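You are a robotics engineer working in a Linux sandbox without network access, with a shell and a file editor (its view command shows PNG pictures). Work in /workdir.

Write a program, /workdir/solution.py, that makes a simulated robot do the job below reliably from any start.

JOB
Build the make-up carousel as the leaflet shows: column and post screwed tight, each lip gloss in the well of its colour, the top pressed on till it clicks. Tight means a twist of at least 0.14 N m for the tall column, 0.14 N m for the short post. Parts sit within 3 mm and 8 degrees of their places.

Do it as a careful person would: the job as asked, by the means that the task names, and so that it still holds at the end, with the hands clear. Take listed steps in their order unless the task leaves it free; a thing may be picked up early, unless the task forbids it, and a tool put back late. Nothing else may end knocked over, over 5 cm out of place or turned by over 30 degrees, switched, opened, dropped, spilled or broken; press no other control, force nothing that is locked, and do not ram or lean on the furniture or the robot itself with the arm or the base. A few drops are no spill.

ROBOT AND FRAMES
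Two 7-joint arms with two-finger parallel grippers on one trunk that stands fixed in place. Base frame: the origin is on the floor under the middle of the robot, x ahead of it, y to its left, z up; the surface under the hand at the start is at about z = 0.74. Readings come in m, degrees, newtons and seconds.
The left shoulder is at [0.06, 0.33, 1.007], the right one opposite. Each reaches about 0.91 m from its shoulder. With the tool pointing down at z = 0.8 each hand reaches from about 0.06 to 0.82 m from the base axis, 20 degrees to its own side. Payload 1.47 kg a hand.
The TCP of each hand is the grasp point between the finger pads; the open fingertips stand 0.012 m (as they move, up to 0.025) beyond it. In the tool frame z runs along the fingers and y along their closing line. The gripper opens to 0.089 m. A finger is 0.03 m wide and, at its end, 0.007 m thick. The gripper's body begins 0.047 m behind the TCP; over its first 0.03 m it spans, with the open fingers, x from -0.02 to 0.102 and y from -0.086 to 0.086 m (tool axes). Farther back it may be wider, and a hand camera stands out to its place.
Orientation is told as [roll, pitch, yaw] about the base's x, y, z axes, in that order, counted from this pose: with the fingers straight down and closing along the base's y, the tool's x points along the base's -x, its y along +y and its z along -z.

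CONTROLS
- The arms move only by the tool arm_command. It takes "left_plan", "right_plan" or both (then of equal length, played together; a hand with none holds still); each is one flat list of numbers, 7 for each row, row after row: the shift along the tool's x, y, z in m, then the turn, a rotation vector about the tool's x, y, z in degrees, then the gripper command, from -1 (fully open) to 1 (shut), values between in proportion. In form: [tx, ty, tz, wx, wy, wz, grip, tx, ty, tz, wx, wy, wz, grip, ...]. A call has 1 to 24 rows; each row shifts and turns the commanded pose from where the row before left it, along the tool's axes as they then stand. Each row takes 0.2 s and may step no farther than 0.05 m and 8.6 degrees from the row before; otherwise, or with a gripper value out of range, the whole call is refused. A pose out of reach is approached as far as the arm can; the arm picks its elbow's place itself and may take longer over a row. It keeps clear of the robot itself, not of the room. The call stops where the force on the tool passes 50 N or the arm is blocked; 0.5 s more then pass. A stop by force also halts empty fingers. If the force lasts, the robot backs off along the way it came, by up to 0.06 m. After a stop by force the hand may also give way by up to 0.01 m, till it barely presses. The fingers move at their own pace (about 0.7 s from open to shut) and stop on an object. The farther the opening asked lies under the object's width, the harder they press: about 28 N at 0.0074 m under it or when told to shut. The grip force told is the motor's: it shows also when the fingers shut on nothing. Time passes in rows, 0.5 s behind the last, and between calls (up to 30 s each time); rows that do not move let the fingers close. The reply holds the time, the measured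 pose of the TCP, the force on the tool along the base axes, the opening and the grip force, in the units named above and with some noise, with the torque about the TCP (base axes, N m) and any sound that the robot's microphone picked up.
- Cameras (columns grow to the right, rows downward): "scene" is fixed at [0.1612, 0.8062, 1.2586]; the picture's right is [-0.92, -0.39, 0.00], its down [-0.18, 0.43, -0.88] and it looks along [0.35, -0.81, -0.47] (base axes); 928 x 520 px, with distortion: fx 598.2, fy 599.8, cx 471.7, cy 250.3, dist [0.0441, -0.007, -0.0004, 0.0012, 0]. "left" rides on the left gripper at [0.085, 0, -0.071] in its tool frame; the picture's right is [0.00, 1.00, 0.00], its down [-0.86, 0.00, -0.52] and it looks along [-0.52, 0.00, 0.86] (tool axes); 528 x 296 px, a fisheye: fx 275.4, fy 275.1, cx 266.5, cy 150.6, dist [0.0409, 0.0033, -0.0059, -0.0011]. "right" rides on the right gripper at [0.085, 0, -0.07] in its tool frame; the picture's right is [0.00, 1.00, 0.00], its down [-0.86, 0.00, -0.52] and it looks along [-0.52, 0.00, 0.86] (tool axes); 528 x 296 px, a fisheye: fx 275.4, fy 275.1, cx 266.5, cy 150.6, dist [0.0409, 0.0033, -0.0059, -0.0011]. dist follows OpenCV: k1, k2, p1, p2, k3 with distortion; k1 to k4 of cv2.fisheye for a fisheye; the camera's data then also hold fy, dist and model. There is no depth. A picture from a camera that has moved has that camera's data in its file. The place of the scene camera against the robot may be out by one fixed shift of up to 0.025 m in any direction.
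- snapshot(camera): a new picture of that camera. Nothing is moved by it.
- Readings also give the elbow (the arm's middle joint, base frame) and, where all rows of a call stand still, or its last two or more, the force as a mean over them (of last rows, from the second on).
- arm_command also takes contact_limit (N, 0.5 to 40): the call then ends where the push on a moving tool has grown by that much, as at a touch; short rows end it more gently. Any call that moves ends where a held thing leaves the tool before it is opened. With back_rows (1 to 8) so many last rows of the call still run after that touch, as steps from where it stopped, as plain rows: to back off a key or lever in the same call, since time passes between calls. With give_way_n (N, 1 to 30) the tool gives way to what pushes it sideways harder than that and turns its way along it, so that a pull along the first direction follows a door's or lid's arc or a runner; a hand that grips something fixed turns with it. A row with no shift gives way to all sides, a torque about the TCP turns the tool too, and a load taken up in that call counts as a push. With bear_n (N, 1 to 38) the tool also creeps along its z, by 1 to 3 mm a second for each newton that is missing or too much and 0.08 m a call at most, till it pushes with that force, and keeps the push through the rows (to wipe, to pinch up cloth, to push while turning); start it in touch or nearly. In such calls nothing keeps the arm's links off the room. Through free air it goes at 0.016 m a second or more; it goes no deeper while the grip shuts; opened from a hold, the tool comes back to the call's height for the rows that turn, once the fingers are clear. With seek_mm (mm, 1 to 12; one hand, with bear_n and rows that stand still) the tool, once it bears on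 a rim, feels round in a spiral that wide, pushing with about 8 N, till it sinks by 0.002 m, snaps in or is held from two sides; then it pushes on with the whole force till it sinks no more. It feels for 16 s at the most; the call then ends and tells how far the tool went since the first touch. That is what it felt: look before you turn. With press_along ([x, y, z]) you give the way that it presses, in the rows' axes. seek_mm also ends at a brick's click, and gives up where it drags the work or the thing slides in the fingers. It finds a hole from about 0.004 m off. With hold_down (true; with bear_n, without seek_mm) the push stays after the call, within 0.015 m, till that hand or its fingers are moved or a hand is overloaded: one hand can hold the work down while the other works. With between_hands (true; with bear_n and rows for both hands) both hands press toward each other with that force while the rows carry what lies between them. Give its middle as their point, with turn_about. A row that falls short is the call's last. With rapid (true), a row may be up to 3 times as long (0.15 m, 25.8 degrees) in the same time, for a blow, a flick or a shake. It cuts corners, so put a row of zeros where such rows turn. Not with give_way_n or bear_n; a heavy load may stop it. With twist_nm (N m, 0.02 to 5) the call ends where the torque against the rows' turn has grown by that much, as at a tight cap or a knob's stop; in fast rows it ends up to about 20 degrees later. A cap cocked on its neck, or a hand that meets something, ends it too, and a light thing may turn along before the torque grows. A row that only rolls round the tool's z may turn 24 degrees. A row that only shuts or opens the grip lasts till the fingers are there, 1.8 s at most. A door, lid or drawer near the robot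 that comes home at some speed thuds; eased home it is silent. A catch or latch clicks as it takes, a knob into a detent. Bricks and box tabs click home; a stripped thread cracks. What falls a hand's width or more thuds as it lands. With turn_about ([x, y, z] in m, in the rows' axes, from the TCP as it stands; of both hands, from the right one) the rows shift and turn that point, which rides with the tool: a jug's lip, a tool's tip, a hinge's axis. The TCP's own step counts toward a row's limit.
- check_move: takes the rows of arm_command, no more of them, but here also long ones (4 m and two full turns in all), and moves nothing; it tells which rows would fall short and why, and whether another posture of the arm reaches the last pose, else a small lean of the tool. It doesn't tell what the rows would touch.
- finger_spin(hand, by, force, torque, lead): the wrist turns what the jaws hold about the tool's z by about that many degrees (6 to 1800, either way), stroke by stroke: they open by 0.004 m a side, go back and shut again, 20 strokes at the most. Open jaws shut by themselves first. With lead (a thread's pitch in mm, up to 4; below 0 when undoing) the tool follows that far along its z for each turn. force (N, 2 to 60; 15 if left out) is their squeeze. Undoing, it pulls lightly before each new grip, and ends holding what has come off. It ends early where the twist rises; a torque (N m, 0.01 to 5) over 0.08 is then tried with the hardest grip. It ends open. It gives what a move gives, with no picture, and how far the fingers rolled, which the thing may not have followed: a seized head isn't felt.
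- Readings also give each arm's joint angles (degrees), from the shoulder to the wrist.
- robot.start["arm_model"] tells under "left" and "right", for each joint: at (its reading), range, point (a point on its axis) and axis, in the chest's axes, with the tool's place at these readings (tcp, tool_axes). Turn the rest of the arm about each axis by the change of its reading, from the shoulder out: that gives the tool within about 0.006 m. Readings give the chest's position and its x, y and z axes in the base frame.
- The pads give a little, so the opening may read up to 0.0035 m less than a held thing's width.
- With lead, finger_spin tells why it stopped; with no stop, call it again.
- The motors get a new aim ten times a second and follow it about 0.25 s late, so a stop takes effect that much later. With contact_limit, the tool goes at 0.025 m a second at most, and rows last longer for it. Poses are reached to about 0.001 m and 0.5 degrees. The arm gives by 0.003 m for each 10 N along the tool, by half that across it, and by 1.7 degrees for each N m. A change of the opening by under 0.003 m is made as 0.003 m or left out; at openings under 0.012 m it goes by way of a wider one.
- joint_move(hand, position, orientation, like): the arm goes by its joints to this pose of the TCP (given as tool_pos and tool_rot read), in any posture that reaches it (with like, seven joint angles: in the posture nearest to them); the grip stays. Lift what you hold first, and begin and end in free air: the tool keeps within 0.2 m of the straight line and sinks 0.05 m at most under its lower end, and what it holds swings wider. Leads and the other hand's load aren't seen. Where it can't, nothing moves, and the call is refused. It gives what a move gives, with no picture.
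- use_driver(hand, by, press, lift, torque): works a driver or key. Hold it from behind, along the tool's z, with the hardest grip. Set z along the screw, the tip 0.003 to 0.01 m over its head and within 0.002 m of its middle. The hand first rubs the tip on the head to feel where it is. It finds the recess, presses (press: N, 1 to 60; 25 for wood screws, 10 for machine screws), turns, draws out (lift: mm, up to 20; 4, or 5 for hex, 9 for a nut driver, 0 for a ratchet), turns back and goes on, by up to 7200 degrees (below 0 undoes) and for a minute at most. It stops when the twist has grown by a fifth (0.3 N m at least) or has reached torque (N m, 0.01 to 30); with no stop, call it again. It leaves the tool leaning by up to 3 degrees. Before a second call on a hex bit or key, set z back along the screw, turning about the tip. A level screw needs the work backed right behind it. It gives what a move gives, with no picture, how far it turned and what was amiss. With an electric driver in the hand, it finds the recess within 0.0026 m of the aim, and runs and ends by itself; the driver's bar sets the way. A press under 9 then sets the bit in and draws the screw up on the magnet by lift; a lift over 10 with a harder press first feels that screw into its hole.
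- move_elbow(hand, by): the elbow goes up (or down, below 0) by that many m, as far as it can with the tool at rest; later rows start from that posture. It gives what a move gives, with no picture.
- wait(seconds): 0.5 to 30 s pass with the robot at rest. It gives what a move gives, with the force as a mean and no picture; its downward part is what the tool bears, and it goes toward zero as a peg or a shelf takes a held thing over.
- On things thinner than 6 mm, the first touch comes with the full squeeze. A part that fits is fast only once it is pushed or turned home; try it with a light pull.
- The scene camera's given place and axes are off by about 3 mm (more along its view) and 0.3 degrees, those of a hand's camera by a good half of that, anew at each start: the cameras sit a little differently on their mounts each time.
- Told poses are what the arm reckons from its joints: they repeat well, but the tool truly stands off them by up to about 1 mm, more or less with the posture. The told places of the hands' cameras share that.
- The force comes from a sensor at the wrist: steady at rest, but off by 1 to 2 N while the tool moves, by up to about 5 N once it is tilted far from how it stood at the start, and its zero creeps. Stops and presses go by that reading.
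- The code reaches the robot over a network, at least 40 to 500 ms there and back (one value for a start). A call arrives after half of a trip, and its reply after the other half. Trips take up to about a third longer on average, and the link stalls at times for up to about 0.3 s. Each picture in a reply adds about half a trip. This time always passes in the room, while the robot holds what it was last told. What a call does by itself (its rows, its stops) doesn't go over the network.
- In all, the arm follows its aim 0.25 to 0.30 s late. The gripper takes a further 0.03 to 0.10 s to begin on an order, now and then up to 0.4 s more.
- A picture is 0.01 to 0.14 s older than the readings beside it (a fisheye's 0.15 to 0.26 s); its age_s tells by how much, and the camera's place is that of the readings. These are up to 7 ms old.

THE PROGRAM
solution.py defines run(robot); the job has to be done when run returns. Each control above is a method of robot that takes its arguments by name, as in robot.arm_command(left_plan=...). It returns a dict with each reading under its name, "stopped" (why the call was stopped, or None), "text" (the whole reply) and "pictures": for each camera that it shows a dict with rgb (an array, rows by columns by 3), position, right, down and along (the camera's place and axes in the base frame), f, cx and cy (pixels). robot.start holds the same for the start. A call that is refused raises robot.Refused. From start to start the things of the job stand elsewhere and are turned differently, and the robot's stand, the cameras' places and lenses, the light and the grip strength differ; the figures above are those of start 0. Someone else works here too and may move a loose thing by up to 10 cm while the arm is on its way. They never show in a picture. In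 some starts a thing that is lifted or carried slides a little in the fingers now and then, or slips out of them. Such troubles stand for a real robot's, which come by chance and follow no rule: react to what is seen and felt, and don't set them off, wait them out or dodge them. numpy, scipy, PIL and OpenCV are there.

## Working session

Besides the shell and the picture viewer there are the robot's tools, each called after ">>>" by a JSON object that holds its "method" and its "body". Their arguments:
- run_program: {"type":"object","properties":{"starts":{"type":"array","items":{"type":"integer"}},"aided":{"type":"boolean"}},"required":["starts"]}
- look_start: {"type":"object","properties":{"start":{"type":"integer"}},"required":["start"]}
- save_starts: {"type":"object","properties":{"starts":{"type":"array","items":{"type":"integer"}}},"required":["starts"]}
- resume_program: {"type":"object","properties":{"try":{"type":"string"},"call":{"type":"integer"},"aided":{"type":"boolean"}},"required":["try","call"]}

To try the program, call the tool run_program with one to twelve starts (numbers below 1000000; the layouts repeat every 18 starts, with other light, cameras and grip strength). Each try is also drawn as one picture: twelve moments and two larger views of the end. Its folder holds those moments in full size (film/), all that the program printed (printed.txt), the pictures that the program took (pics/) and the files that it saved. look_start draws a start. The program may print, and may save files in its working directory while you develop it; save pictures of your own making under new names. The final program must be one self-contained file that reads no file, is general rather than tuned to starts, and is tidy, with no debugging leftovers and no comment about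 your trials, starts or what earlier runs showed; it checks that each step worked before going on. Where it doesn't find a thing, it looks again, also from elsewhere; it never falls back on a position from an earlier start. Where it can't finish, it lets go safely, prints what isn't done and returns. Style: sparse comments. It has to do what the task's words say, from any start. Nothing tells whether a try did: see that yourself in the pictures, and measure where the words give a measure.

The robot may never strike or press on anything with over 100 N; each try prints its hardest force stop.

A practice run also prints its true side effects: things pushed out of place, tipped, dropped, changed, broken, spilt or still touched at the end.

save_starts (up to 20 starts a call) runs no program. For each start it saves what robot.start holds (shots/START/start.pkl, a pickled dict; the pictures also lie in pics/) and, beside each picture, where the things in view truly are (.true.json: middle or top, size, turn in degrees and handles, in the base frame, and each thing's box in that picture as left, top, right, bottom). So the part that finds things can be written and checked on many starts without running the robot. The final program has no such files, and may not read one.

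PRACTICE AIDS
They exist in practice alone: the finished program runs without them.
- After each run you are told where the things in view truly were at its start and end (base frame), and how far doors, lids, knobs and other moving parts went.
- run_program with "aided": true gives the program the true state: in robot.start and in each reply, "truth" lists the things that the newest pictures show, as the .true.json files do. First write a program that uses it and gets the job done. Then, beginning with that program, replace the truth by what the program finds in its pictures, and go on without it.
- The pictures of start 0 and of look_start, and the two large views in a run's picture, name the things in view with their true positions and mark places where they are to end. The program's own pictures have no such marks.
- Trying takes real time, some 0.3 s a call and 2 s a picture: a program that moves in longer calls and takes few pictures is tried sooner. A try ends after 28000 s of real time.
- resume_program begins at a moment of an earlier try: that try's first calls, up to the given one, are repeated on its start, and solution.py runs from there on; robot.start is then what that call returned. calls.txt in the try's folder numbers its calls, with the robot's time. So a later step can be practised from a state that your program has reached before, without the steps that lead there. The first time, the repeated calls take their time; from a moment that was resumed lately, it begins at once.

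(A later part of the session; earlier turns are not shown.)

```bash
cd /workdir && cat src/5_handle.py
```

```text
# ---------------------------------------------------------------- picking up and setting down

# In mm: the width between the jaws, and how far from the base the fingertips take a standing and a lying part.
GRIPS = {"foot": (15, 24), "ring": (34, 1.2), "large deck": (28, 9), "small deck": (27.5, 18), "column": (24.5, 46, 40),
         "post": (24.5, 7, 14), "divider": (3, 19, 29), "pot": (40, 22, 24), "top": (14, 17.5),
         **dict.fromkeys(GLOSSES, (18, 32, 28))}
# How far the TCP stands to the camera's side of a part, which keeps the wrist off the column.
OFFSETS = {"divider": 10, "pot": 4}
LEANS = (0, 8, -8, 16, -16, 24, -24, 32, -32, 40)
SIDE_LEANS = (-52, 38, 0, 16, -16, 32, -32, -45)
SLACK = 0.012
MARGINS = {0.0: np.inf, 0.0025: 6, 0.006: 1.5, 0.012: 0.5, 0.02: 0.2}


def grip_width(part, G):
    return 0.055 if part.kind == "divider" and abs(G[0, 1]) > 0.5 else GRIPS[part.kind][0] * MM


def top_grasps(part, most_lean):
    """Groups of tool poses in the frame of an upright part, each with a penalty."""
    for lean in (lean for lean in LEANS if abs(lean) <= most_lean):
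        offset, tip = OFFSETS.get(part.kind, 0), GRIPS[part.kind][1]
        if part.kind == "ring":
            offset = -7 * np.sign(lean)
            tip += 8 * abs(np.sin(np.radians(lean)))
        elif part.kind == "post":
            tip += 8 * abs(np.sin(np.radians(lean)))
        T = tool_at(0, 0, 0, 0, lean)
        T = moved(T, *UP * tip * MM - apply(T, [-offset * MM, 0, fingertip(grip_width(part, T))]))
        yield abs(lean) / 8, [turn @ T for turn in turns(part)]


def side_grasps(part, heights, bother):
    """The same for a fallen part, with the jaws closing level; those that can't stand it up cost extra."""
    axes = part.T[:3, :3].T
    if part.kind == "divider":
        across = [sign * axis for axis in axes[:2] for sign in (1, -1) if abs(axis[2]) < 0.35]
    elif abs(axes[2, 2]) > 0.98:
        across = np.c_[ring_of(1, 12), np.zeros(12)]
    else:
        across = [np.cross(UP, sign * axes[2]) for sign in (1, -1)]
    for y, lean, along in itertools.product(across, SIDE_LEANS, (0, 8, -8, 16, -16)):
        T = pose(roll=90 - between(UP, y), yaw=bearing(y) - 90) @ tool_at(0, 0, 0, 0, lean)
        width, point = grip_width(part, inv(part.T) @ T), apply(part.T, UP * (GRIPS[part.kind][-1] + along) * MM)
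        T = moved(T, *point - 0.004 * UP - fingertip(width) * T[:3, 2])
        gap = -0.0006 if part.kind == "divider" else 0.0018
        G = inv(part.T) @ moved(T, z=max(0, headroom(T, width, heights) + gap))
        x, aside, z = apply(inv(G), part.shape.edges[:, :3]).T
        bite = np.minimum(0.015 - abs(x), fingertip(width) - z)[abs(aside) > width / 2 - 0.0005].max(initial=0)
        if bite > 0.0006:
            amiss = min((amiss for amiss, _ in rests(part, G, width)), default=np.inf)
            yield bother * amiss + abs(lean) / 80 * (amiss > 0.5) + abs(along) / 12 + 300 * max(0, 0.004 - bite), [G]


def headroom(T, width, heights):
    """How far the hand would have to go up to open and shut freely."""
    return max(rise([T], hand_points(round(opening, 3), 0.006), heights)[0] for opening in (width, width + SLACK))


def rests(part, G, width):
    """The poses over the origin in which a hand with this grasp can let go, and how far each is from standing."""
    side = np.cross(G[:3, 1], UP) / norm(np.cross(G[:3, 1], UP))
    for up in (UP, side, -UP, -side):
        if -54 < bearing([-up @ G[:3, 2], -up @ G[:3, 0]]) < 42:
            T = np.eye(4)
            T[:3, :3] = np.cross(np.cross(UP, side), up), np.cross(UP, side), up
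            T = moved(T, *-T[:2, 2] * part.shape.height / 2, TABLE - (part.shape.corners @ up).min())
            fall = max(0, headroom(T @ G, width, BARE) + 0.0003)
            yield 1 - up[2] + 150 * fall, moved(T, z=fall)


def turns(part):
    return [pose(yaw=yaw) for yaw in range(0, 360, part.shape.period if part.kind in GLOSSES + ("divider",) else 15)]


class Handler(Bench):
    def costs(self, arm, poses, part, width, spare=0.0):
        """How awkward it is for the hand to stand round the part in each pose."""
        stretch, roll, bend = np.array([arm.wrist(moved(T, z=0.05)) for T in poses]).T
        cost = np.where((stretch > STRETCH - spare) | (bend < 28), np.inf, 20 * np.maximum(0, abs(stretch - 0.45) - 0.15))
        free_roll = 150 - 0.5 * np.array([between(-UP, T[:3, 2]) for T in poses])
        cost += 0.06 * (np.maximum(0, abs(roll - 180) - free_roll) + np.maximum(0, 45 - bend))
        cost += 0.0005 * abs(arm.side * roll - arm.spin(arm.aim))
        for margin, weight in MARGINS.items():
            points = hand_points(round(width + SLACK, 3), max(0.006, margin))
            left = np.flatnonzero(np.isfinite(cost))
            if len(left):
                cost[left] += np.where(rise([poses[i] for i in left], points, self.heights(margin, part)) > 0, weight, 0)
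        return cost

    def plan(self, part, groups, places=()):
        """The cost, the arm and the grasp that best serve to take the part, and to bring it to one of the places."""
        best = (np.inf, None, None)
        for (penalty, grasps), arm in itertools.product(groups, self.arms):
            cost = penalty + 0.3 * (arm is not self.active) + 3 * (not places) * norm((part.middle - arm.shoulder)[:2])
            if cost < best[0]:
                width = grip_width(part, grasps[0])
                picks = self.costs(arm, [part.T @ G for G in grasps], part, width)
                cost += picks.min()
                if places and cost < best[0]:
                    cost += self.costs(arm, [T @ G for T in places for G in grasps], part, width, 0.008).min()
                if cost < best[0]:
                    best = cost, arm, grasps[picks.argmin()]
        return best

    def pick(self, part, plan):
        """Looks at the part closely, grips it and lifts it clear."""
        _, arm, G = plan
        if arm is None:
            raise Trouble(f"no way to take the {part}")
        before, width, T = part.corners, grip_width(part, G), part.T @ G
        above = moved(T, z=max(TABLE + 0.085, before[:, 2].max() + 0.04) - T[2, 3])
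        looks = [*arm.rolled(above)[::-1], above]
        if part.kind == "divider" and part.upright:
            looks = [above @ pose(y=side) for side in (0.022, -0.022)]
        elif part.kind == "divider":
            looks = [tool_at(*part.middle[:2], above[2, 3], arm.spin(above)), above]
        self.sight(part, *[self.look_from(arm, look) for look in looks])
        if norm(part.corners - before).max() > 0.01 or between(T[:3, 0], (part.T @ G)[:3, 0]) > 20:
            raise Trouble(f"the {part} has moved")
        T = part.T @ G
        up = UP - T[2, 1] * T[:3, 1]
        above = moved(T, *up / up[2] * (arm.aim - T)[2, 3])
        arm.grip = jaws(width + SLACK)
        arm.line(above, rest=2)
        if arm.line(moved(T, *(arm.aim - arm.tool)[:2, 3]), 0.005, contact_limit=5) or (arm.tool - T)[2, 3] < 0.0025:
            arm.set_opening(width - SLACK if width > 0.05 else 0)
            if max(0.0015, width - 0.0045) < arm.opening < width + 0.002:
                miss = difference(np.eye(4), inv(arm.tool) @ T) * [1, 0, 1, 0, 1, 0]
                squared = pose(yaw=wrap(bearing(G[:, 1]), 90) * (part.kind in GLOSSES))
                arm.held, arm.width, arm.hold, part.on = part, arm.opening, twist(miss) @ inv(G) @ squared, None
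                trace("took", None, None, None, f"{arm.name} {arm.opening:.4f} {arm.force} {vec(arm.tool)}")
                arm.line(moved(arm.aim, *0.02 * up), 0.005)
                arm.line(moved(arm.aim, z=max(0, above[2, 3] - arm.aim[2, 3])))
                return arm
            trace("nogrip", None, None, None, f"{arm.opening:.4f}")
            arm.set_opening(width + SLACK)
        trace("nopick", None, None, None, f"{bool(arm.stopped)} {dif(T, arm.tool)}")
        arm.line(above)
        raise self.doubt(part)

    def check_hold(self, arm):
        """Takes a picture and checks that the part hasn't slid in the fingers; for a divider that is allowed for."""
        view = arm.look()
        part, T = arm.held, arm.tool @ arm.hold
        bare = view.without([other for other in self.parts if other is not part], apply(T, part.shape.corners)[:, 2].min())
        fits = [fit(part.shape, moved(T, z=-slide), [bare], (0.2, 0.2, 5, 0.2, 0.2, 1), reaches=(5, 3, 2, 1.5))
                for slide in np.arange(0, 0.025, 0.005)]
        seen, share = max(fits, key=lambda one: one[1] - 5 * abs(one[0] - T)[2, 3])
        trace("gauge", bare, part.shape, seen, f"{part} {share:.2f} {dif(seen, T)[2]:.1f} {true_hold(arm)} {arm.opening:.4f}")
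        if share > 0.25 and (T - seen)[2, 3] > 0.0025:
            trace("SLID", None, None, None, "")
            part.slides += 1
            if part.kind == "divider":
                arm.hold = inv(arm.tool) @ moved(T, z=(seen - T)[2, 3])
            elif part.slides < 3:
                raise Trouble(f"the {part} has slid in the fingers")
        self.update(part, arm.tool @ arm.hold)
        return view

    def release(self, arm, T):
        part, arm.held = arm.held, None
        self.update(part, T)
        arm.set_opening(arm.width + SLACK)
        room_to_open = rise([arm.aim], arm.outline(), self.heights(0.0025))[0]
        arm.line(moved(arm.aim, z=max(room_to_open, part.corners[:, 2].max() + 0.04 - arm.aim[2, 3])), 0.01)

    def best_place(self, arm, poses, penalties=0):
        """Which of the held part's poses suits the hand best."""
        cost = self.costs(arm, [T @ inv(arm.hold) for T in poses], arm.held, arm.width) + penalties
        if not np.isfinite(cost.min()):
            raise Trouble(f"no room for the hand with the {arm.held}")
        return poses[cost.argmin()]

    def set_down(self, arm, T):
        goal = T @ inv(arm.hold)
        self.travel(arm, moved(goal, z=0.03))
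        arm.lower(goal[2, 3] + 0.007, 0.003, 6)
        arm.lower(goal[2, 3] - 0.006, 0.001, 3)
        trace("down", None, None, None, f"{bool(arm.stopped)} {dif(goal, arm.tool)} {arm.force} {vec(T)}")
        self.release(arm, moved(T, z=TABLE - apply(T, arm.held.shape.corners)[:, 2].min()))

    def free_spots(self, arm, part, count=8):
        """Places within easy reach where the part stands clear of all else, each with a penalty."""
        taken = (self.heights(0.0025, part) > 0) | (self.table.top == 0)
        if self.site is not None and part.kind != "foot":
            taken |= norm(GRID - self.site) < 0.12
        room = distances(taken) - (part.shape.radius if part.upright else part.shape.height / 2)
        cost = 40 * np.maximum(0, 0.045 - room) + 2 * norm(GRID - part.middle[:2])
        for other in self.arms:
            reach = norm(GRID - other.shoulder[:2])
            cost += 20 * np.maximum(0, abs(reach - 0.5) - 0.12) if other is arm else 5 * part.upright * np.maximum(0, reach - 0.68)
        return [(xy, cost[cells(xy)]) for xy in peaks(np.where(room > 0.01, -cost, -np.inf), 0.05, -np.inf, count)]

    def put_away(self, arm, goals=()):
        """Sets the held part on a free spot: standing, or else lying so that it is easy to stand up or take to a goal."""
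        part, poses, penalties = arm.held, [], []
        spots = list(itertools.product(self.free_spots(arm, part), range(0, 360, 30)))
        for amiss, rest in rests(part, inv(arm.hold), arm.width):
            places = [pose(*xy, yaw=yaw) @ rest for (xy, _), yaw in spots]
            later = [np.full(len(places), 10 * amiss + 8 * (part.kind == "divider"))]
            regrips = side_grasps(Part(part.kind, rest), BARE, 0 if goals else 8) if abs(rest[2, 2]) < 0.5 else ()
            for (penalty, (G,)), other in itertools.product(regrips, self.arms if goals else [arm]):
                cost = lambda poses: self.costs(other, [T @ G for T in poses], part, grip_width(part, G), 0.008)
                if penalty < 1.2 and (onward := cost(goals).min() if goals else 0) < 6:
                    later.append(3 * amiss + onward + cost(places))
            poses += places
            penalties += list(np.min(later, 0) + [penalty for (_, penalty), _ in spots])
        self.set_down(arm, self.best_place(arm, poses, np.array(penalties)))

    def shift(self, part, bother=2.5, goals=()):
        """Moves a part to a free spot."""
        groups = list(top_grasps(part, 40)) if part.upright else []
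        if part.T[2, 2] < 0.98:
            groups += side_grasps(part, self.heights(0.0, part), bother)
        plan = self.plan(part, groups)
        if plan[1] is None:
            self.drag(part)
            raise self.doubt(part)
        self.put_away(self.pick(part, plan), goals)

    def drag(self, part):
        """Draws a part out of a tight spot with shut fingers."""
        arm, start = self.nearest_arm(part.middle), part.middle[:2]
        room = distances((self.heights(0.0025, part) > 0) | (self.table.top == 0))
        way = max(ring_of(0.05, 16), key=lambda way: sum(room[cells(start + k * way)] for k in (0.5, 1, 1.5)))
        poses = [tool_at(*start, part.corners[:, 2].max() + fingertip(0), yaw) for yaw in range(0, 360, 15)]
        lifts = rise(poses, hand_points(0.0, 0.006), self.heights(0.006, part))
        T = poses[np.argmin(np.maximum(lifts, 0) + [1e-5 * abs(arm.wrist(T)[1] - 180) for T in poses])]
        if arm.wrist(T)[0] > STRETCH:
            return
        arm.grip = 1.0
        self.travel(arm, moved(T, z=max(0.06, lifts.min() + 0.01)))
        arm.lower(T[2, 3] - 0.004, 0.003, 3)
        arm.line(moved(arm.aim, *way), 0.004, bear_n=3)
        trace("drag", None, None, None, f"{vec(T)} {vec(arm.tool)} {arm.force} {arm.stopped}")
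        arm.line(moved(arm.aim, z=0.06))
        self.update(part, moved(part.T, *way))

    def fetch(self, part, places, most_lean):
        """Picks the part up in a way that suits one of the places, and first moves it if that takes it."""
        # A fallen divider is too thin to be stood up; it goes to its slot held by its edges.
        goals = [T @ turn for T in places for turn in turns(part) if part.kind == "divider"]
        for bother, limit in ((0 if goals else 2.5, 6), (8, 12), (8, 12), (None, np.inf)):
            if part.upright:
                plan = self.plan(part, top_grasps(part, most_lean), places)
            else:
                plan = self.plan(part, side_grasps(part, self.heights(0.0, part), 0) if goals else (), goals)
            if plan[0] <= limit:
                return self.pick(part, plan)
            self.shift(part, bother, goals)
```

```bash
cd /workdir && cat src/1_see.py
```

```text
"""Builds the make-up carousel with two arms, guided by the hand cameras and by touch."""
import contextlib
import copy
import functools
import itertools
import re

import cv2
import numpy as np
from scipy import ndimage
from scipy.spatial.transform import Rotation

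MM = 0.001
TABLE = 0.74
UP = np.array([0.0, 0.0, 1.0])
DOWN = np.diag([-1.0, 1.0, -1.0])


# ---------------------------------------------------------------- geometry

def pose(x=0.0, y=0.0, z=0.0, roll=0.0, pitch=0.0, yaw=0.0):
    T = np.eye(4)
    T[:3, :3] = Rotation.from_euler("xyz", [roll, pitch, yaw], degrees=True).as_matrix()
    T[:3, 3] = x, y, z
    return T


def moved(T, x=0.0, y=0.0, z=0.0):
    return pose(x, y, z) @ T


def turned(T, yaw):
    out = pose(yaw=yaw) @ T
    out[:3, 3] = T[:3, 3]
    return out


def twist(v):
    T = pose(*v[:3])
    T[:3, :3] = Rotation.from_rotvec(v[3:]).as_matrix()
    return T


def apply(T, points):
    return np.asarray(points) @ T[:3, :3].T + T[:3, 3]


def inv(T):
    return np.linalg.inv(T)


def norm(v):
    return np.linalg.norm(v, axis=-1)


def wrap(angle, period=360.0):
    return (angle + period / 2) % period - period / 2


def bearing(v):
    return np.degrees(np.arctan2(v[1], v[0]))


def between(a, b):
    return np.degrees(np.arccos(np.clip(a @ b / (norm(a) * norm(b)), -1, 1)))


def ring_of(r, n=40):
    a = np.arange(n) * 2 * np.pi / n
    return r * np.stack([np.cos(a), np.sin(a)], 1)


def box_of(hx, hy):
    return np.array([[hx, hy], [-hx, hy], [-hx, -hy], [hx, -hy]], float)


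def placed(outline, radius, yaw):
    return (outline + [radius, 0]) @ pose(yaw=yaw)[:2, :2].T


# ---------------------------------------------------------------- the parts

# Each channel is a mix of red, green and blue that is high on a face of that colour.
CHANNELS = {"light": (.33, .34, .33), "brass": (.6, .4, -1), "pink": (.8, -1, .2), "teal": (-1, .6, .4),
            "red": (1, -.5, -.5), "orange": (1, 0, -1), "brown": (1.4, -.4, -1), "purple": (.3, -1, .7)}
# Ranges of hue, saturation and value.
COLOURS = {"purple": (-115, -70, .28, 1, .1, 2), "pink": (-48, -10, .2, 1, .08, 2), "red": (-9, 9, .42, 1, .12, 2),
           "brown": (9, 27, .25, .62, .1, .45), "orange": (19, 31, .6, 1, .26, 2), "brass": (31, 56, .42, 1, .12, 2),
           "teal": (-200, -160, .3, 1, .1, 2)}
GLOSSES = ("red", "orange", "brown", "purple")


class Shape:
    """Prisms and the edges that a camera can see of them, in mm over the middle of the base."""

    def __init__(self, period=None):
        self.period = period
        self.solids, self.hulls, self.edges = [], [], np.zeros((0, 14))

    def edge(self, a, b, left, right, colour, solid=-1):
        a, b = np.array(a) * MM, np.array(b) * MM
        n = max(1, round(norm(b - a) / 0.002))
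        points = a + np.outer((np.arange(n) + 0.5) / n, b - a)
        rest = np.r_[(b - a) / norm(b - a), left, right, list(CHANNELS).index(colour), solid]
        self.edges = np.r_[self.edges, np.c_[points, np.tile(rest, (n, 1))]]

    def rim(self, outline, z, hole=False):
        """The border of a light face that looks up."""
        outline = outline[::-1] if hole else outline
        for a, b in zip(outline, np.roll(outline, -1, 0)):
            self.edge([*a, z], [*b, z], UP, 0 * UP, "light")
        return self

    def solid(self, outline, z0, z1, colour=None):
        corners = np.array([[*p, z] for z in (z0, z1) for p in outline]) * MM
        self.solids.append(corners)
        if colour:
            ahead = np.roll(outline, -1, 0)
            sides = np.c_[(ahead - outline)[:, ::-1] * [1, -1], np.zeros(len(outline))]
            for a, b, side, before in zip(outline, ahead, sides, np.roll(sides, 1, 0)):
                self.edge([*a, z1], [*b, z1], UP, side, colour, len(self.hulls))
                self.edge([*a, z0], [*b, z0], side, -UP, colour, len(self.hulls))
                self.edge([*a, z0], [*a, z1], before, side, colour, len(self.hulls))
            self.hulls.append((corners, colour))
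        return self

    def rods(self, colour, *steps):
        for r, z0, z1 in steps:
            self.solid(ring_of(r, 24 if r < 15 else 48), z0, z1, colour)
        return self

    @property
    def corners(self):
        return np.vstack(self.solids)

    def points(self):
        """Points all over the surface."""
        rims = [np.linspace(a, b, 6) for corners in self.solids for a, b in zip(*np.split(corners, 2))]
        return np.vstack([np.vstack(rims) * [k, k, 1] for k in (1, 0.7, 0.4)])

    @property
    def height(self):
        return self.corners[:, 2].max()

    @property
    def radius(self):
        return norm(self.corners[:, :2]).max()


SEAT_R, SLOT_R, WELL_R = 62.0, 64.0, 44.0
HUB_H = 28.3


def deck(outer, rim_height):
    shape, outside, inside = Shape(90), ring_of(outer, 24), ring_of(outer - 3, 24)
    for k in range(24):
        shape.solid(np.array([outside[k - 1], outside[k], inside[k], inside[k - 1]]), 0, rim_height)
    shape.solid(ring_of(outer), 0, 3.6).solid(ring_of(13.3), 0, HUB_H)
    shape.rim(ring_of(outer, 120), rim_height).rim(ring_of(outer - 3, 120), rim_height, hole=True)
    return shape.rim(ring_of(13.3), HUB_H).rim(ring_of(8, 30), HUB_H, hole=True)


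def large_deck():
    shape = deck(95, 18)
    for yaw in range(0, 360, 90):
        shape.solid(placed(ring_of(23.5, 16), SEAT_R, yaw + 45), 0, 12).solid(placed(box_of(28, 5), SLOT_R, yaw), 0, 14)
        shape.rim(placed(ring_of(23.5), SEAT_R, yaw + 45), 12)
        shape.rim(placed(ring_of(20.45), SEAT_R, yaw + 45), 12, hole=True)
        for side in (-3.6, 3.6):
            wall = placed(box_of(25, 1.53) + [0, side], SLOT_R, yaw)
            for a, b in (wall[:2], wall[2:]):
                shape.edge([*a, 14], [*b, 14], UP, 0 * UP, "light")
    return shape


def small_deck(colours=()):
    shape = deck(66.2, 11.7)
    for k, colour in enumerate(colours):
        shape.solid(placed(box_of(12.4, 12.4), WELL_R, 90 * k), 4.5, 17.1, colour)
    return shape


SHAPES = {
    "foot": Shape().solid(ring_of(72), 0, 12).rim(ring_of(72, 100), 12)
                   .rods("brass", (12, 12, 16), (7.5, 16, 53.5), (3.7, 53.5, 65.7)),
    "ring": Shape().solid(ring_of(17), 0, 9).rim(ring_of(14.35), 9, hole=True).rim(ring_of(11.05), 9),
    "large deck": large_deck(),
    "small deck": small_deck(),
    "column": Shape().rods("brass", (12.2, 0, 65.5), (7.3, 65.5, 103), (3.7, 103, 115.2)),
    "post": Shape().rods("brass", (12.3, 0, 26.3), (8.6, 26.3, 55.8), (4.1, 55.8, 64.8)),
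    "divider": Shape(180).solid(box_of(27.5, 1.5), 0, 44, "teal"),
    "pot": Shape().rods("pink", (20, 0, 46)).rim(ring_of(17), 46, hole=True),
    "top": Shape().solid(ring_of(12), 0, 12.5).rods("pink", (31, 12.5, 20)).rods("brass", (6.9, 14.7, 38))
                  .solid(ring_of(4), 38, 43).rim(ring_of(28, 60), 20, hole=True),
    **{colour: Shape(90).solid(box_of(8.7, 8.7), 0, 39, colour).solid(box_of(8.8, 8.8), 39, 62, "brass")
       for colour in GLOSSES},
}


# ---------------------------------------------------------------- the hand

def fingertip(opening):
    """How far the fingertips stand beyond the TCP."""
    return np.sqrt(0.055 ** 2 - (opening / 2 - 0.009) ** 2) - 0.0303


def hand_boxes(opening):
    """Lower and upper corners of boxes round the hand in the tool frame; the first six are the fingers."""
    w, tip = opening / 2, fingertip(opening)
    boxes = []
    for half, y0, y1, z0, z1 in ((.015, w, w + .007, tip - .04, tip), (.009, w + .007, w + .013, tip - .04, tip - .011),
                                 (.015, w + .003, w + .036, -.085, tip - .04)):
        boxes += [((-half, y0, z0), (half, y1, z1)), ((-half, -y1, z0), (half, -y0, z1))]
    boxes += [((-.028, -.04, -.09), (.028, .04, -.05)), ((-.04, -.052, -.3), (.04, .052, -.09)),
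              ((-.06, -.02, -.127), (-.03, .02, -.087)), ((.072, -.016, -.11), (.111, .016, -.068)),
              ((.03, -.012, -.14), (.08, .012, -.087)), ((-.11, -.11, -.3), (.11, .11, -.2))]
    return np.array(boxes)


def box_points(box, spacing):
    axes = [np.linspace(a, b, int(np.ceil((b - a) / spacing)) + 1) for a, b in box.T]
    points = np.stack(np.meshgrid(*axes), -1).reshape(-1, 3)
    return points[((points == box[0]) | (points == box[1])).any(1)]


@functools.cache
def hand_points(opening, spacing):
    return np.vstack([box_points(box, spacing) for box in hand_boxes(opening)])


# ---------------------------------------------------------------- pictures

class Eye:
    """What is known of one hand camera: its colour balance and the error of its mount."""

    def __init__(self, picture, tool):
        self.tool = inv(camera_pose(picture)) @ tool
        self.table_colour = None
        self.mount = np.eye(4)


def camera_pose(picture):
    T = pose(*picture["position"])
    T[:3, :3] = Rotation.from_matrix(np.array([picture[key] for key in ("right", "down", "along")]).T).as_matrix()
    return T


class View:
    def __init__(self, picture, eye, opening):
        self.eye, self.rgb = eye, np.asarray(picture["rgb"], np.float32)
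        self.h, self.w = self.rgb.shape[:2]
        self.f, self.centre = np.array([picture["f"], picture["fy"]]), np.array([picture["cx"], picture["cy"]])
        self.dist = np.r_[np.array(picture["dist"])[::-1], 1]
        self.told = camera_pose(picture)
        self.tool = self.told @ eye.tool
        self.cache = {}
        fingers = [self.cover(apply(self.tool, box_points(box, 1))) for box in hand_boxes(opening)[:6]]
        self.clear = 1 - cv2.dilate(np.max(fingers, 0), np.ones((7, 7) if opening > 0.06 else (2, 2), np.uint8))
        self.clear[:2] = self.clear[-2:] = self.clear[:, :2] = self.clear[:, -2:] = 0

    @property
    def camera(self):
        return self.told @ self.eye.mount

    def without(self, parts, above=TABLE, colour=None):
        """This view with whatever of the parts stands higher than a level, or has a colour, blanked out."""
        view, blank = copy.copy(self), np.zeros_like(self.clear)
        for part in parts:
            for corners in [c for c, own in part.shape.hulls if own == colour] if colour else part.shape.solids:
                corners = apply(part.T, corners)
                if corners[:, 2].max() > above:
                    blank |= self.cover(np.maximum(corners, [-np.inf, -np.inf, above]))
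        view.clear = self.clear * (1 - cv2.dilate(blank, np.ones((5, 5), np.uint8)))
        return view

    def project(self, points):
        camera = self.camera
        q = (points - camera[:3, 3]) @ camera[:3, :3]
        r = np.hypot(q[..., 0], q[..., 1]) + 1e-12
        angle = np.minimum(np.arctan2(r, q[..., 2]), 1.4)
        return q[..., :2] * (angle * np.polyval(self.dist, angle ** 2) / r)[..., None] * self.f + self.centre

    def cover(self, points):
        hull = cv2.convexHull(np.round(self.project(points) * 8).astype(np.int32))
        return cv2.fillConvexPoly(np.zeros((self.h, self.w), np.uint8), hull, 1, shift=3)

    @staticmethod
    def sample(image, uv, border=cv2.BORDER_CONSTANT):
        uv = uv.astype(np.float32)
        if uv.ndim == 2:
            return View.sample(image, uv[None], border)[0] if len(uv) else np.zeros(0)
        return cv2.remap(image, uv[..., 0], uv[..., 1], cv2.INTER_LINEAR, borderMode=border)

    def table_pixels(self):
        x, y = np.meshgrid(np.arange(.45, .8, .01), np.arange(-.55, .5, .01))
        uv = self.project(np.stack([x, y, 0 * x + TABLE], -1))
        return self.sample(cv2.blur(self.rgb, (3, 3)), uv)[self.sample(self.clear, uv) > 0]

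    def balanced(self, blur):
        return cv2.GaussianBlur(self.rgb, (0, 0), blur) * (0.425 / self.eye.table_colour).astype(np.float32)

    def shade(self):
        return np.log(self.balanced(0.8)[..., 1] + 0.05)

    def channels(self, blur):
        """All channels, one under the other."""
        if blur not in self.cache:
            mixed = self.balanced(blur) @ np.array(list(CHANNELS.values()), np.float32).T
            self.cache[blur] = np.ascontiguousarray(np.vstack(mixed.transpose(2, 0, 1)))
        return self.cache[blur]

    def mask(self, colour):
        if colour not in self.cache:
            image = self.balanced(0.8)
            if colour == "table":
                mask = (np.ptp(image, axis=2) < 0.02 + 0.09 * image[..., 1]) & (abs(image[..., 1] - 0.38) < 0.2)
            else:
                h, s, v = cv2.split(cv2.cvtColor(image * np.float32([0.94, 1, 1.08]), cv2.COLOR_RGB2HSV))
                h = (h + 200) % 360 - 200
                h0, h1, s0, s1, v0, v1 = COLOURS[colour]
                mask = (h > h0) & (h <= h1) & (s >= s0) & (s <= s1) & (v > v0) & (v < v1)
            self.cache[colour] = mask.astype(np.float32)
        return self.cache[colour]

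    def outline(self, shape, T):
        """The shape's visible edges: points, pixels, outward normals, channel offsets and pixels per metre."""
        E = shape.edges
        sight = apply(inv(T), self.camera[:3, 3]) - E[:, :3]
        side = ((E[:, 6:9] * sight).sum(1) > 0).astype(int) - ((E[:, 9:12] * sight).sum(1) > 0)
        E, side = E[side != 0], side[side != 0]
        points = apply(T, E[:, :3])
        uv = self.project(points)
        J = np.stack([self.project(points + 1e-4 * axis) - uv for axis in np.eye(3)], 2) / 1e-4
        along = np.einsum("nij,nj->ni", J, E[:, 3:6] @ T[:3, :3].T * side[:, None])
        normal = along[:, ::-1] * [-1, 1] / (norm(along)[:, None] + 1e-9)
        keep = self.sample(self.clear, uv) > 0
        for k, (corners, colour) in enumerate(shape.hulls if len(shape.hulls) > 1 else ()):
            hides = [i for i, (other, c) in enumerate(shape.hulls)
                     if i != k and (c == colour or other[-1, 2] < corners[-1, 2])]
            keep &= ~(np.isin(E[:, 13], hides) & (self.sample(self.cover(apply(T, corners)), uv + 2 * normal) > 0))
        return points[keep], uv[keep], normal[keep], np.outer(E[keep, 12], [0, self.h]), J[keep]

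    def edges_near(self, uv, normal, channel, reach):
        """How far along each normal the nearest edge lies, and how clear it is."""
        s = np.arange(-reach - 0.75, reach + 0.8, 0.25)
        line = (uv + channel)[:, None] + s[:, None] * normal[:, None]
        along = normal[:, None, ::-1] * [1, -1]
        profile = sum(self.sample(self.channels(0.6), line + k * along) for k in (-1, 0, 1)) / 3
        fall, s = profile[:, :-6] - profile[:, 6:], s[3:-3]
        peak = np.zeros_like(fall, bool)
        peak[:, 1:-1] = (fall[:, 1:-1] >= fall[:, :-2]) & (fall[:, 1:-1] >= fall[:, 2:])
        merit = np.where(peak, np.sqrt(np.maximum(fall, 0)) * np.exp(-0.4 * (s / reach) ** 2), 0)
        i, rows = np.clip(merit.argmax(1), 1, len(s) - 2), np.arange(len(uv))
        a, b, c = fall[rows, i - 1], fall[rows, i], fall[rows, i + 1]
        offset = s[i] + 0.25 * np.clip((a - c) / (2 * (a - 2 * b + c) - 1e-9), -1, 1)
        return offset, np.clip((b - 0.015) / 0.03, 0, 1) * (merit[rows, i] > 0)


def sweep(shape, T, views, span, step, yaws=(0,)):
    """The matches among all level shifts and the given turns of a pose, the best first."""
    ticks = np.arange(-round(span / step), round(span / step) + 1) * step
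    shifts, matches = np.array(list(itertools.product(ticks, ticks))), []
    for yaw in yaws:
        trial, score, count = turned(T, yaw), np.zeros(len(shifts)), 10
        for view in views:
            _, uv, normal, channel, J = view.outline(shape, trial)
            if len(uv):
                gap = float(np.clip(np.round(0.7 * step * np.median(norm(J[:, 0]))), 1, 3))
                image = view.channels(0.7 * gap)
                at = uv + channel + np.einsum("nij,kj->kni", J[:, :, :2], shifts)
                fall = view.sample(image, at - gap * normal) - view.sample(image, at + gap * normal)
                score += np.tanh(fall / 0.08).sum(1)
                count += len(uv)
        tops = np.flatnonzero(score == ndimage.maximum_filter(score.reshape(len(ticks), -1), 3).ravel())
        matches += [(score[k] / count, trial, shifts[k]) for k in tops]
    return [moved(trial, *shift) for _, trial, shift in sorted(matches, key=lambda match: -match[0])[:6]]


def fit(shape, T, views, sigma, frame=None, reaches=(3, 2, 1.5, 1.5), eye=None):
    """Refines a pose on the edges and tells the share of them that match.

    sigma: how far it may be out, in mm and degrees along and about the axes of frame.
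    eye: a camera whose mount is refined as well."""
    frame = pose(*T[:3, 3]) if frame is None else frame
    sigma = np.r_[sigma, [2, 2, 2, .2, .2, .2] if eye else np.zeros(6)] * np.tile([MM] * 3 + [np.pi / 180] * 3, 2)
    prior, total, start, share = 1 / (sigma + 1e-7) ** 2, np.zeros(12), T, 0.0
    mount = eye.mount if eye else None
    for reach in reaches:
        rows, offsets, weights = [], [], []
        for view in views:
            points, uv, normal, channel, J = view.outline(shape, T)
            if len(uv):
                offset, weight = view.edges_near(uv, normal, channel, reach)
                g = np.einsum("ni,nij->nj", normal, J)
                blocks = [np.c_[g @ F[:3, :3], np.cross(points - F[:3, 3], g) @ F[:3, :3]] for F in (frame, view.camera)]
                rows.append(np.c_[blocks[0], -blocks[1]])
                offsets.append(offset)
                weights.append(weight)
        if sum(map(len, rows)) < 12:
            return T, 0.0
        A, offset, weight = np.vstack(rows), np.concatenate(offsets), np.concatenate(weights)
        step = np.zeros(12)
        for k in range(8):
            robust = 2 * weight / (1 + ((offset - A @ step) / (reach * (1 if k < 2 else 0.3))) ** 2)
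            step = np.linalg.solve(A.T @ (A * robust[:, None]) + np.diag(prior), A.T @ (robust * offset) - prior * total)
        total += step
        T = frame @ twist(total[:6]) @ inv(frame) @ start
        if eye:
            eye.mount = mount @ twist(total[6:])
        share = np.mean(weight * (abs(offset - A @ step) < 0.8))
    return T, share


def painted(shape, T, views):
    """The share of the shape's picture that has the colour it should."""
    good = count = 0
    for view in views:
        covers = [(view.cover(apply(T, corners)), colour) for corners, colour in shape.hulls]
        whole = cv2.erode(np.max([cover for cover, _ in covers], 0), np.ones((3, 3), np.uint8)) * view.clear
        good += (whole * np.max([cover * view.mask(colour) for cover, colour in covers], 0)).sum()
        count += whole.sum()
    return good / max(count, 1)
```

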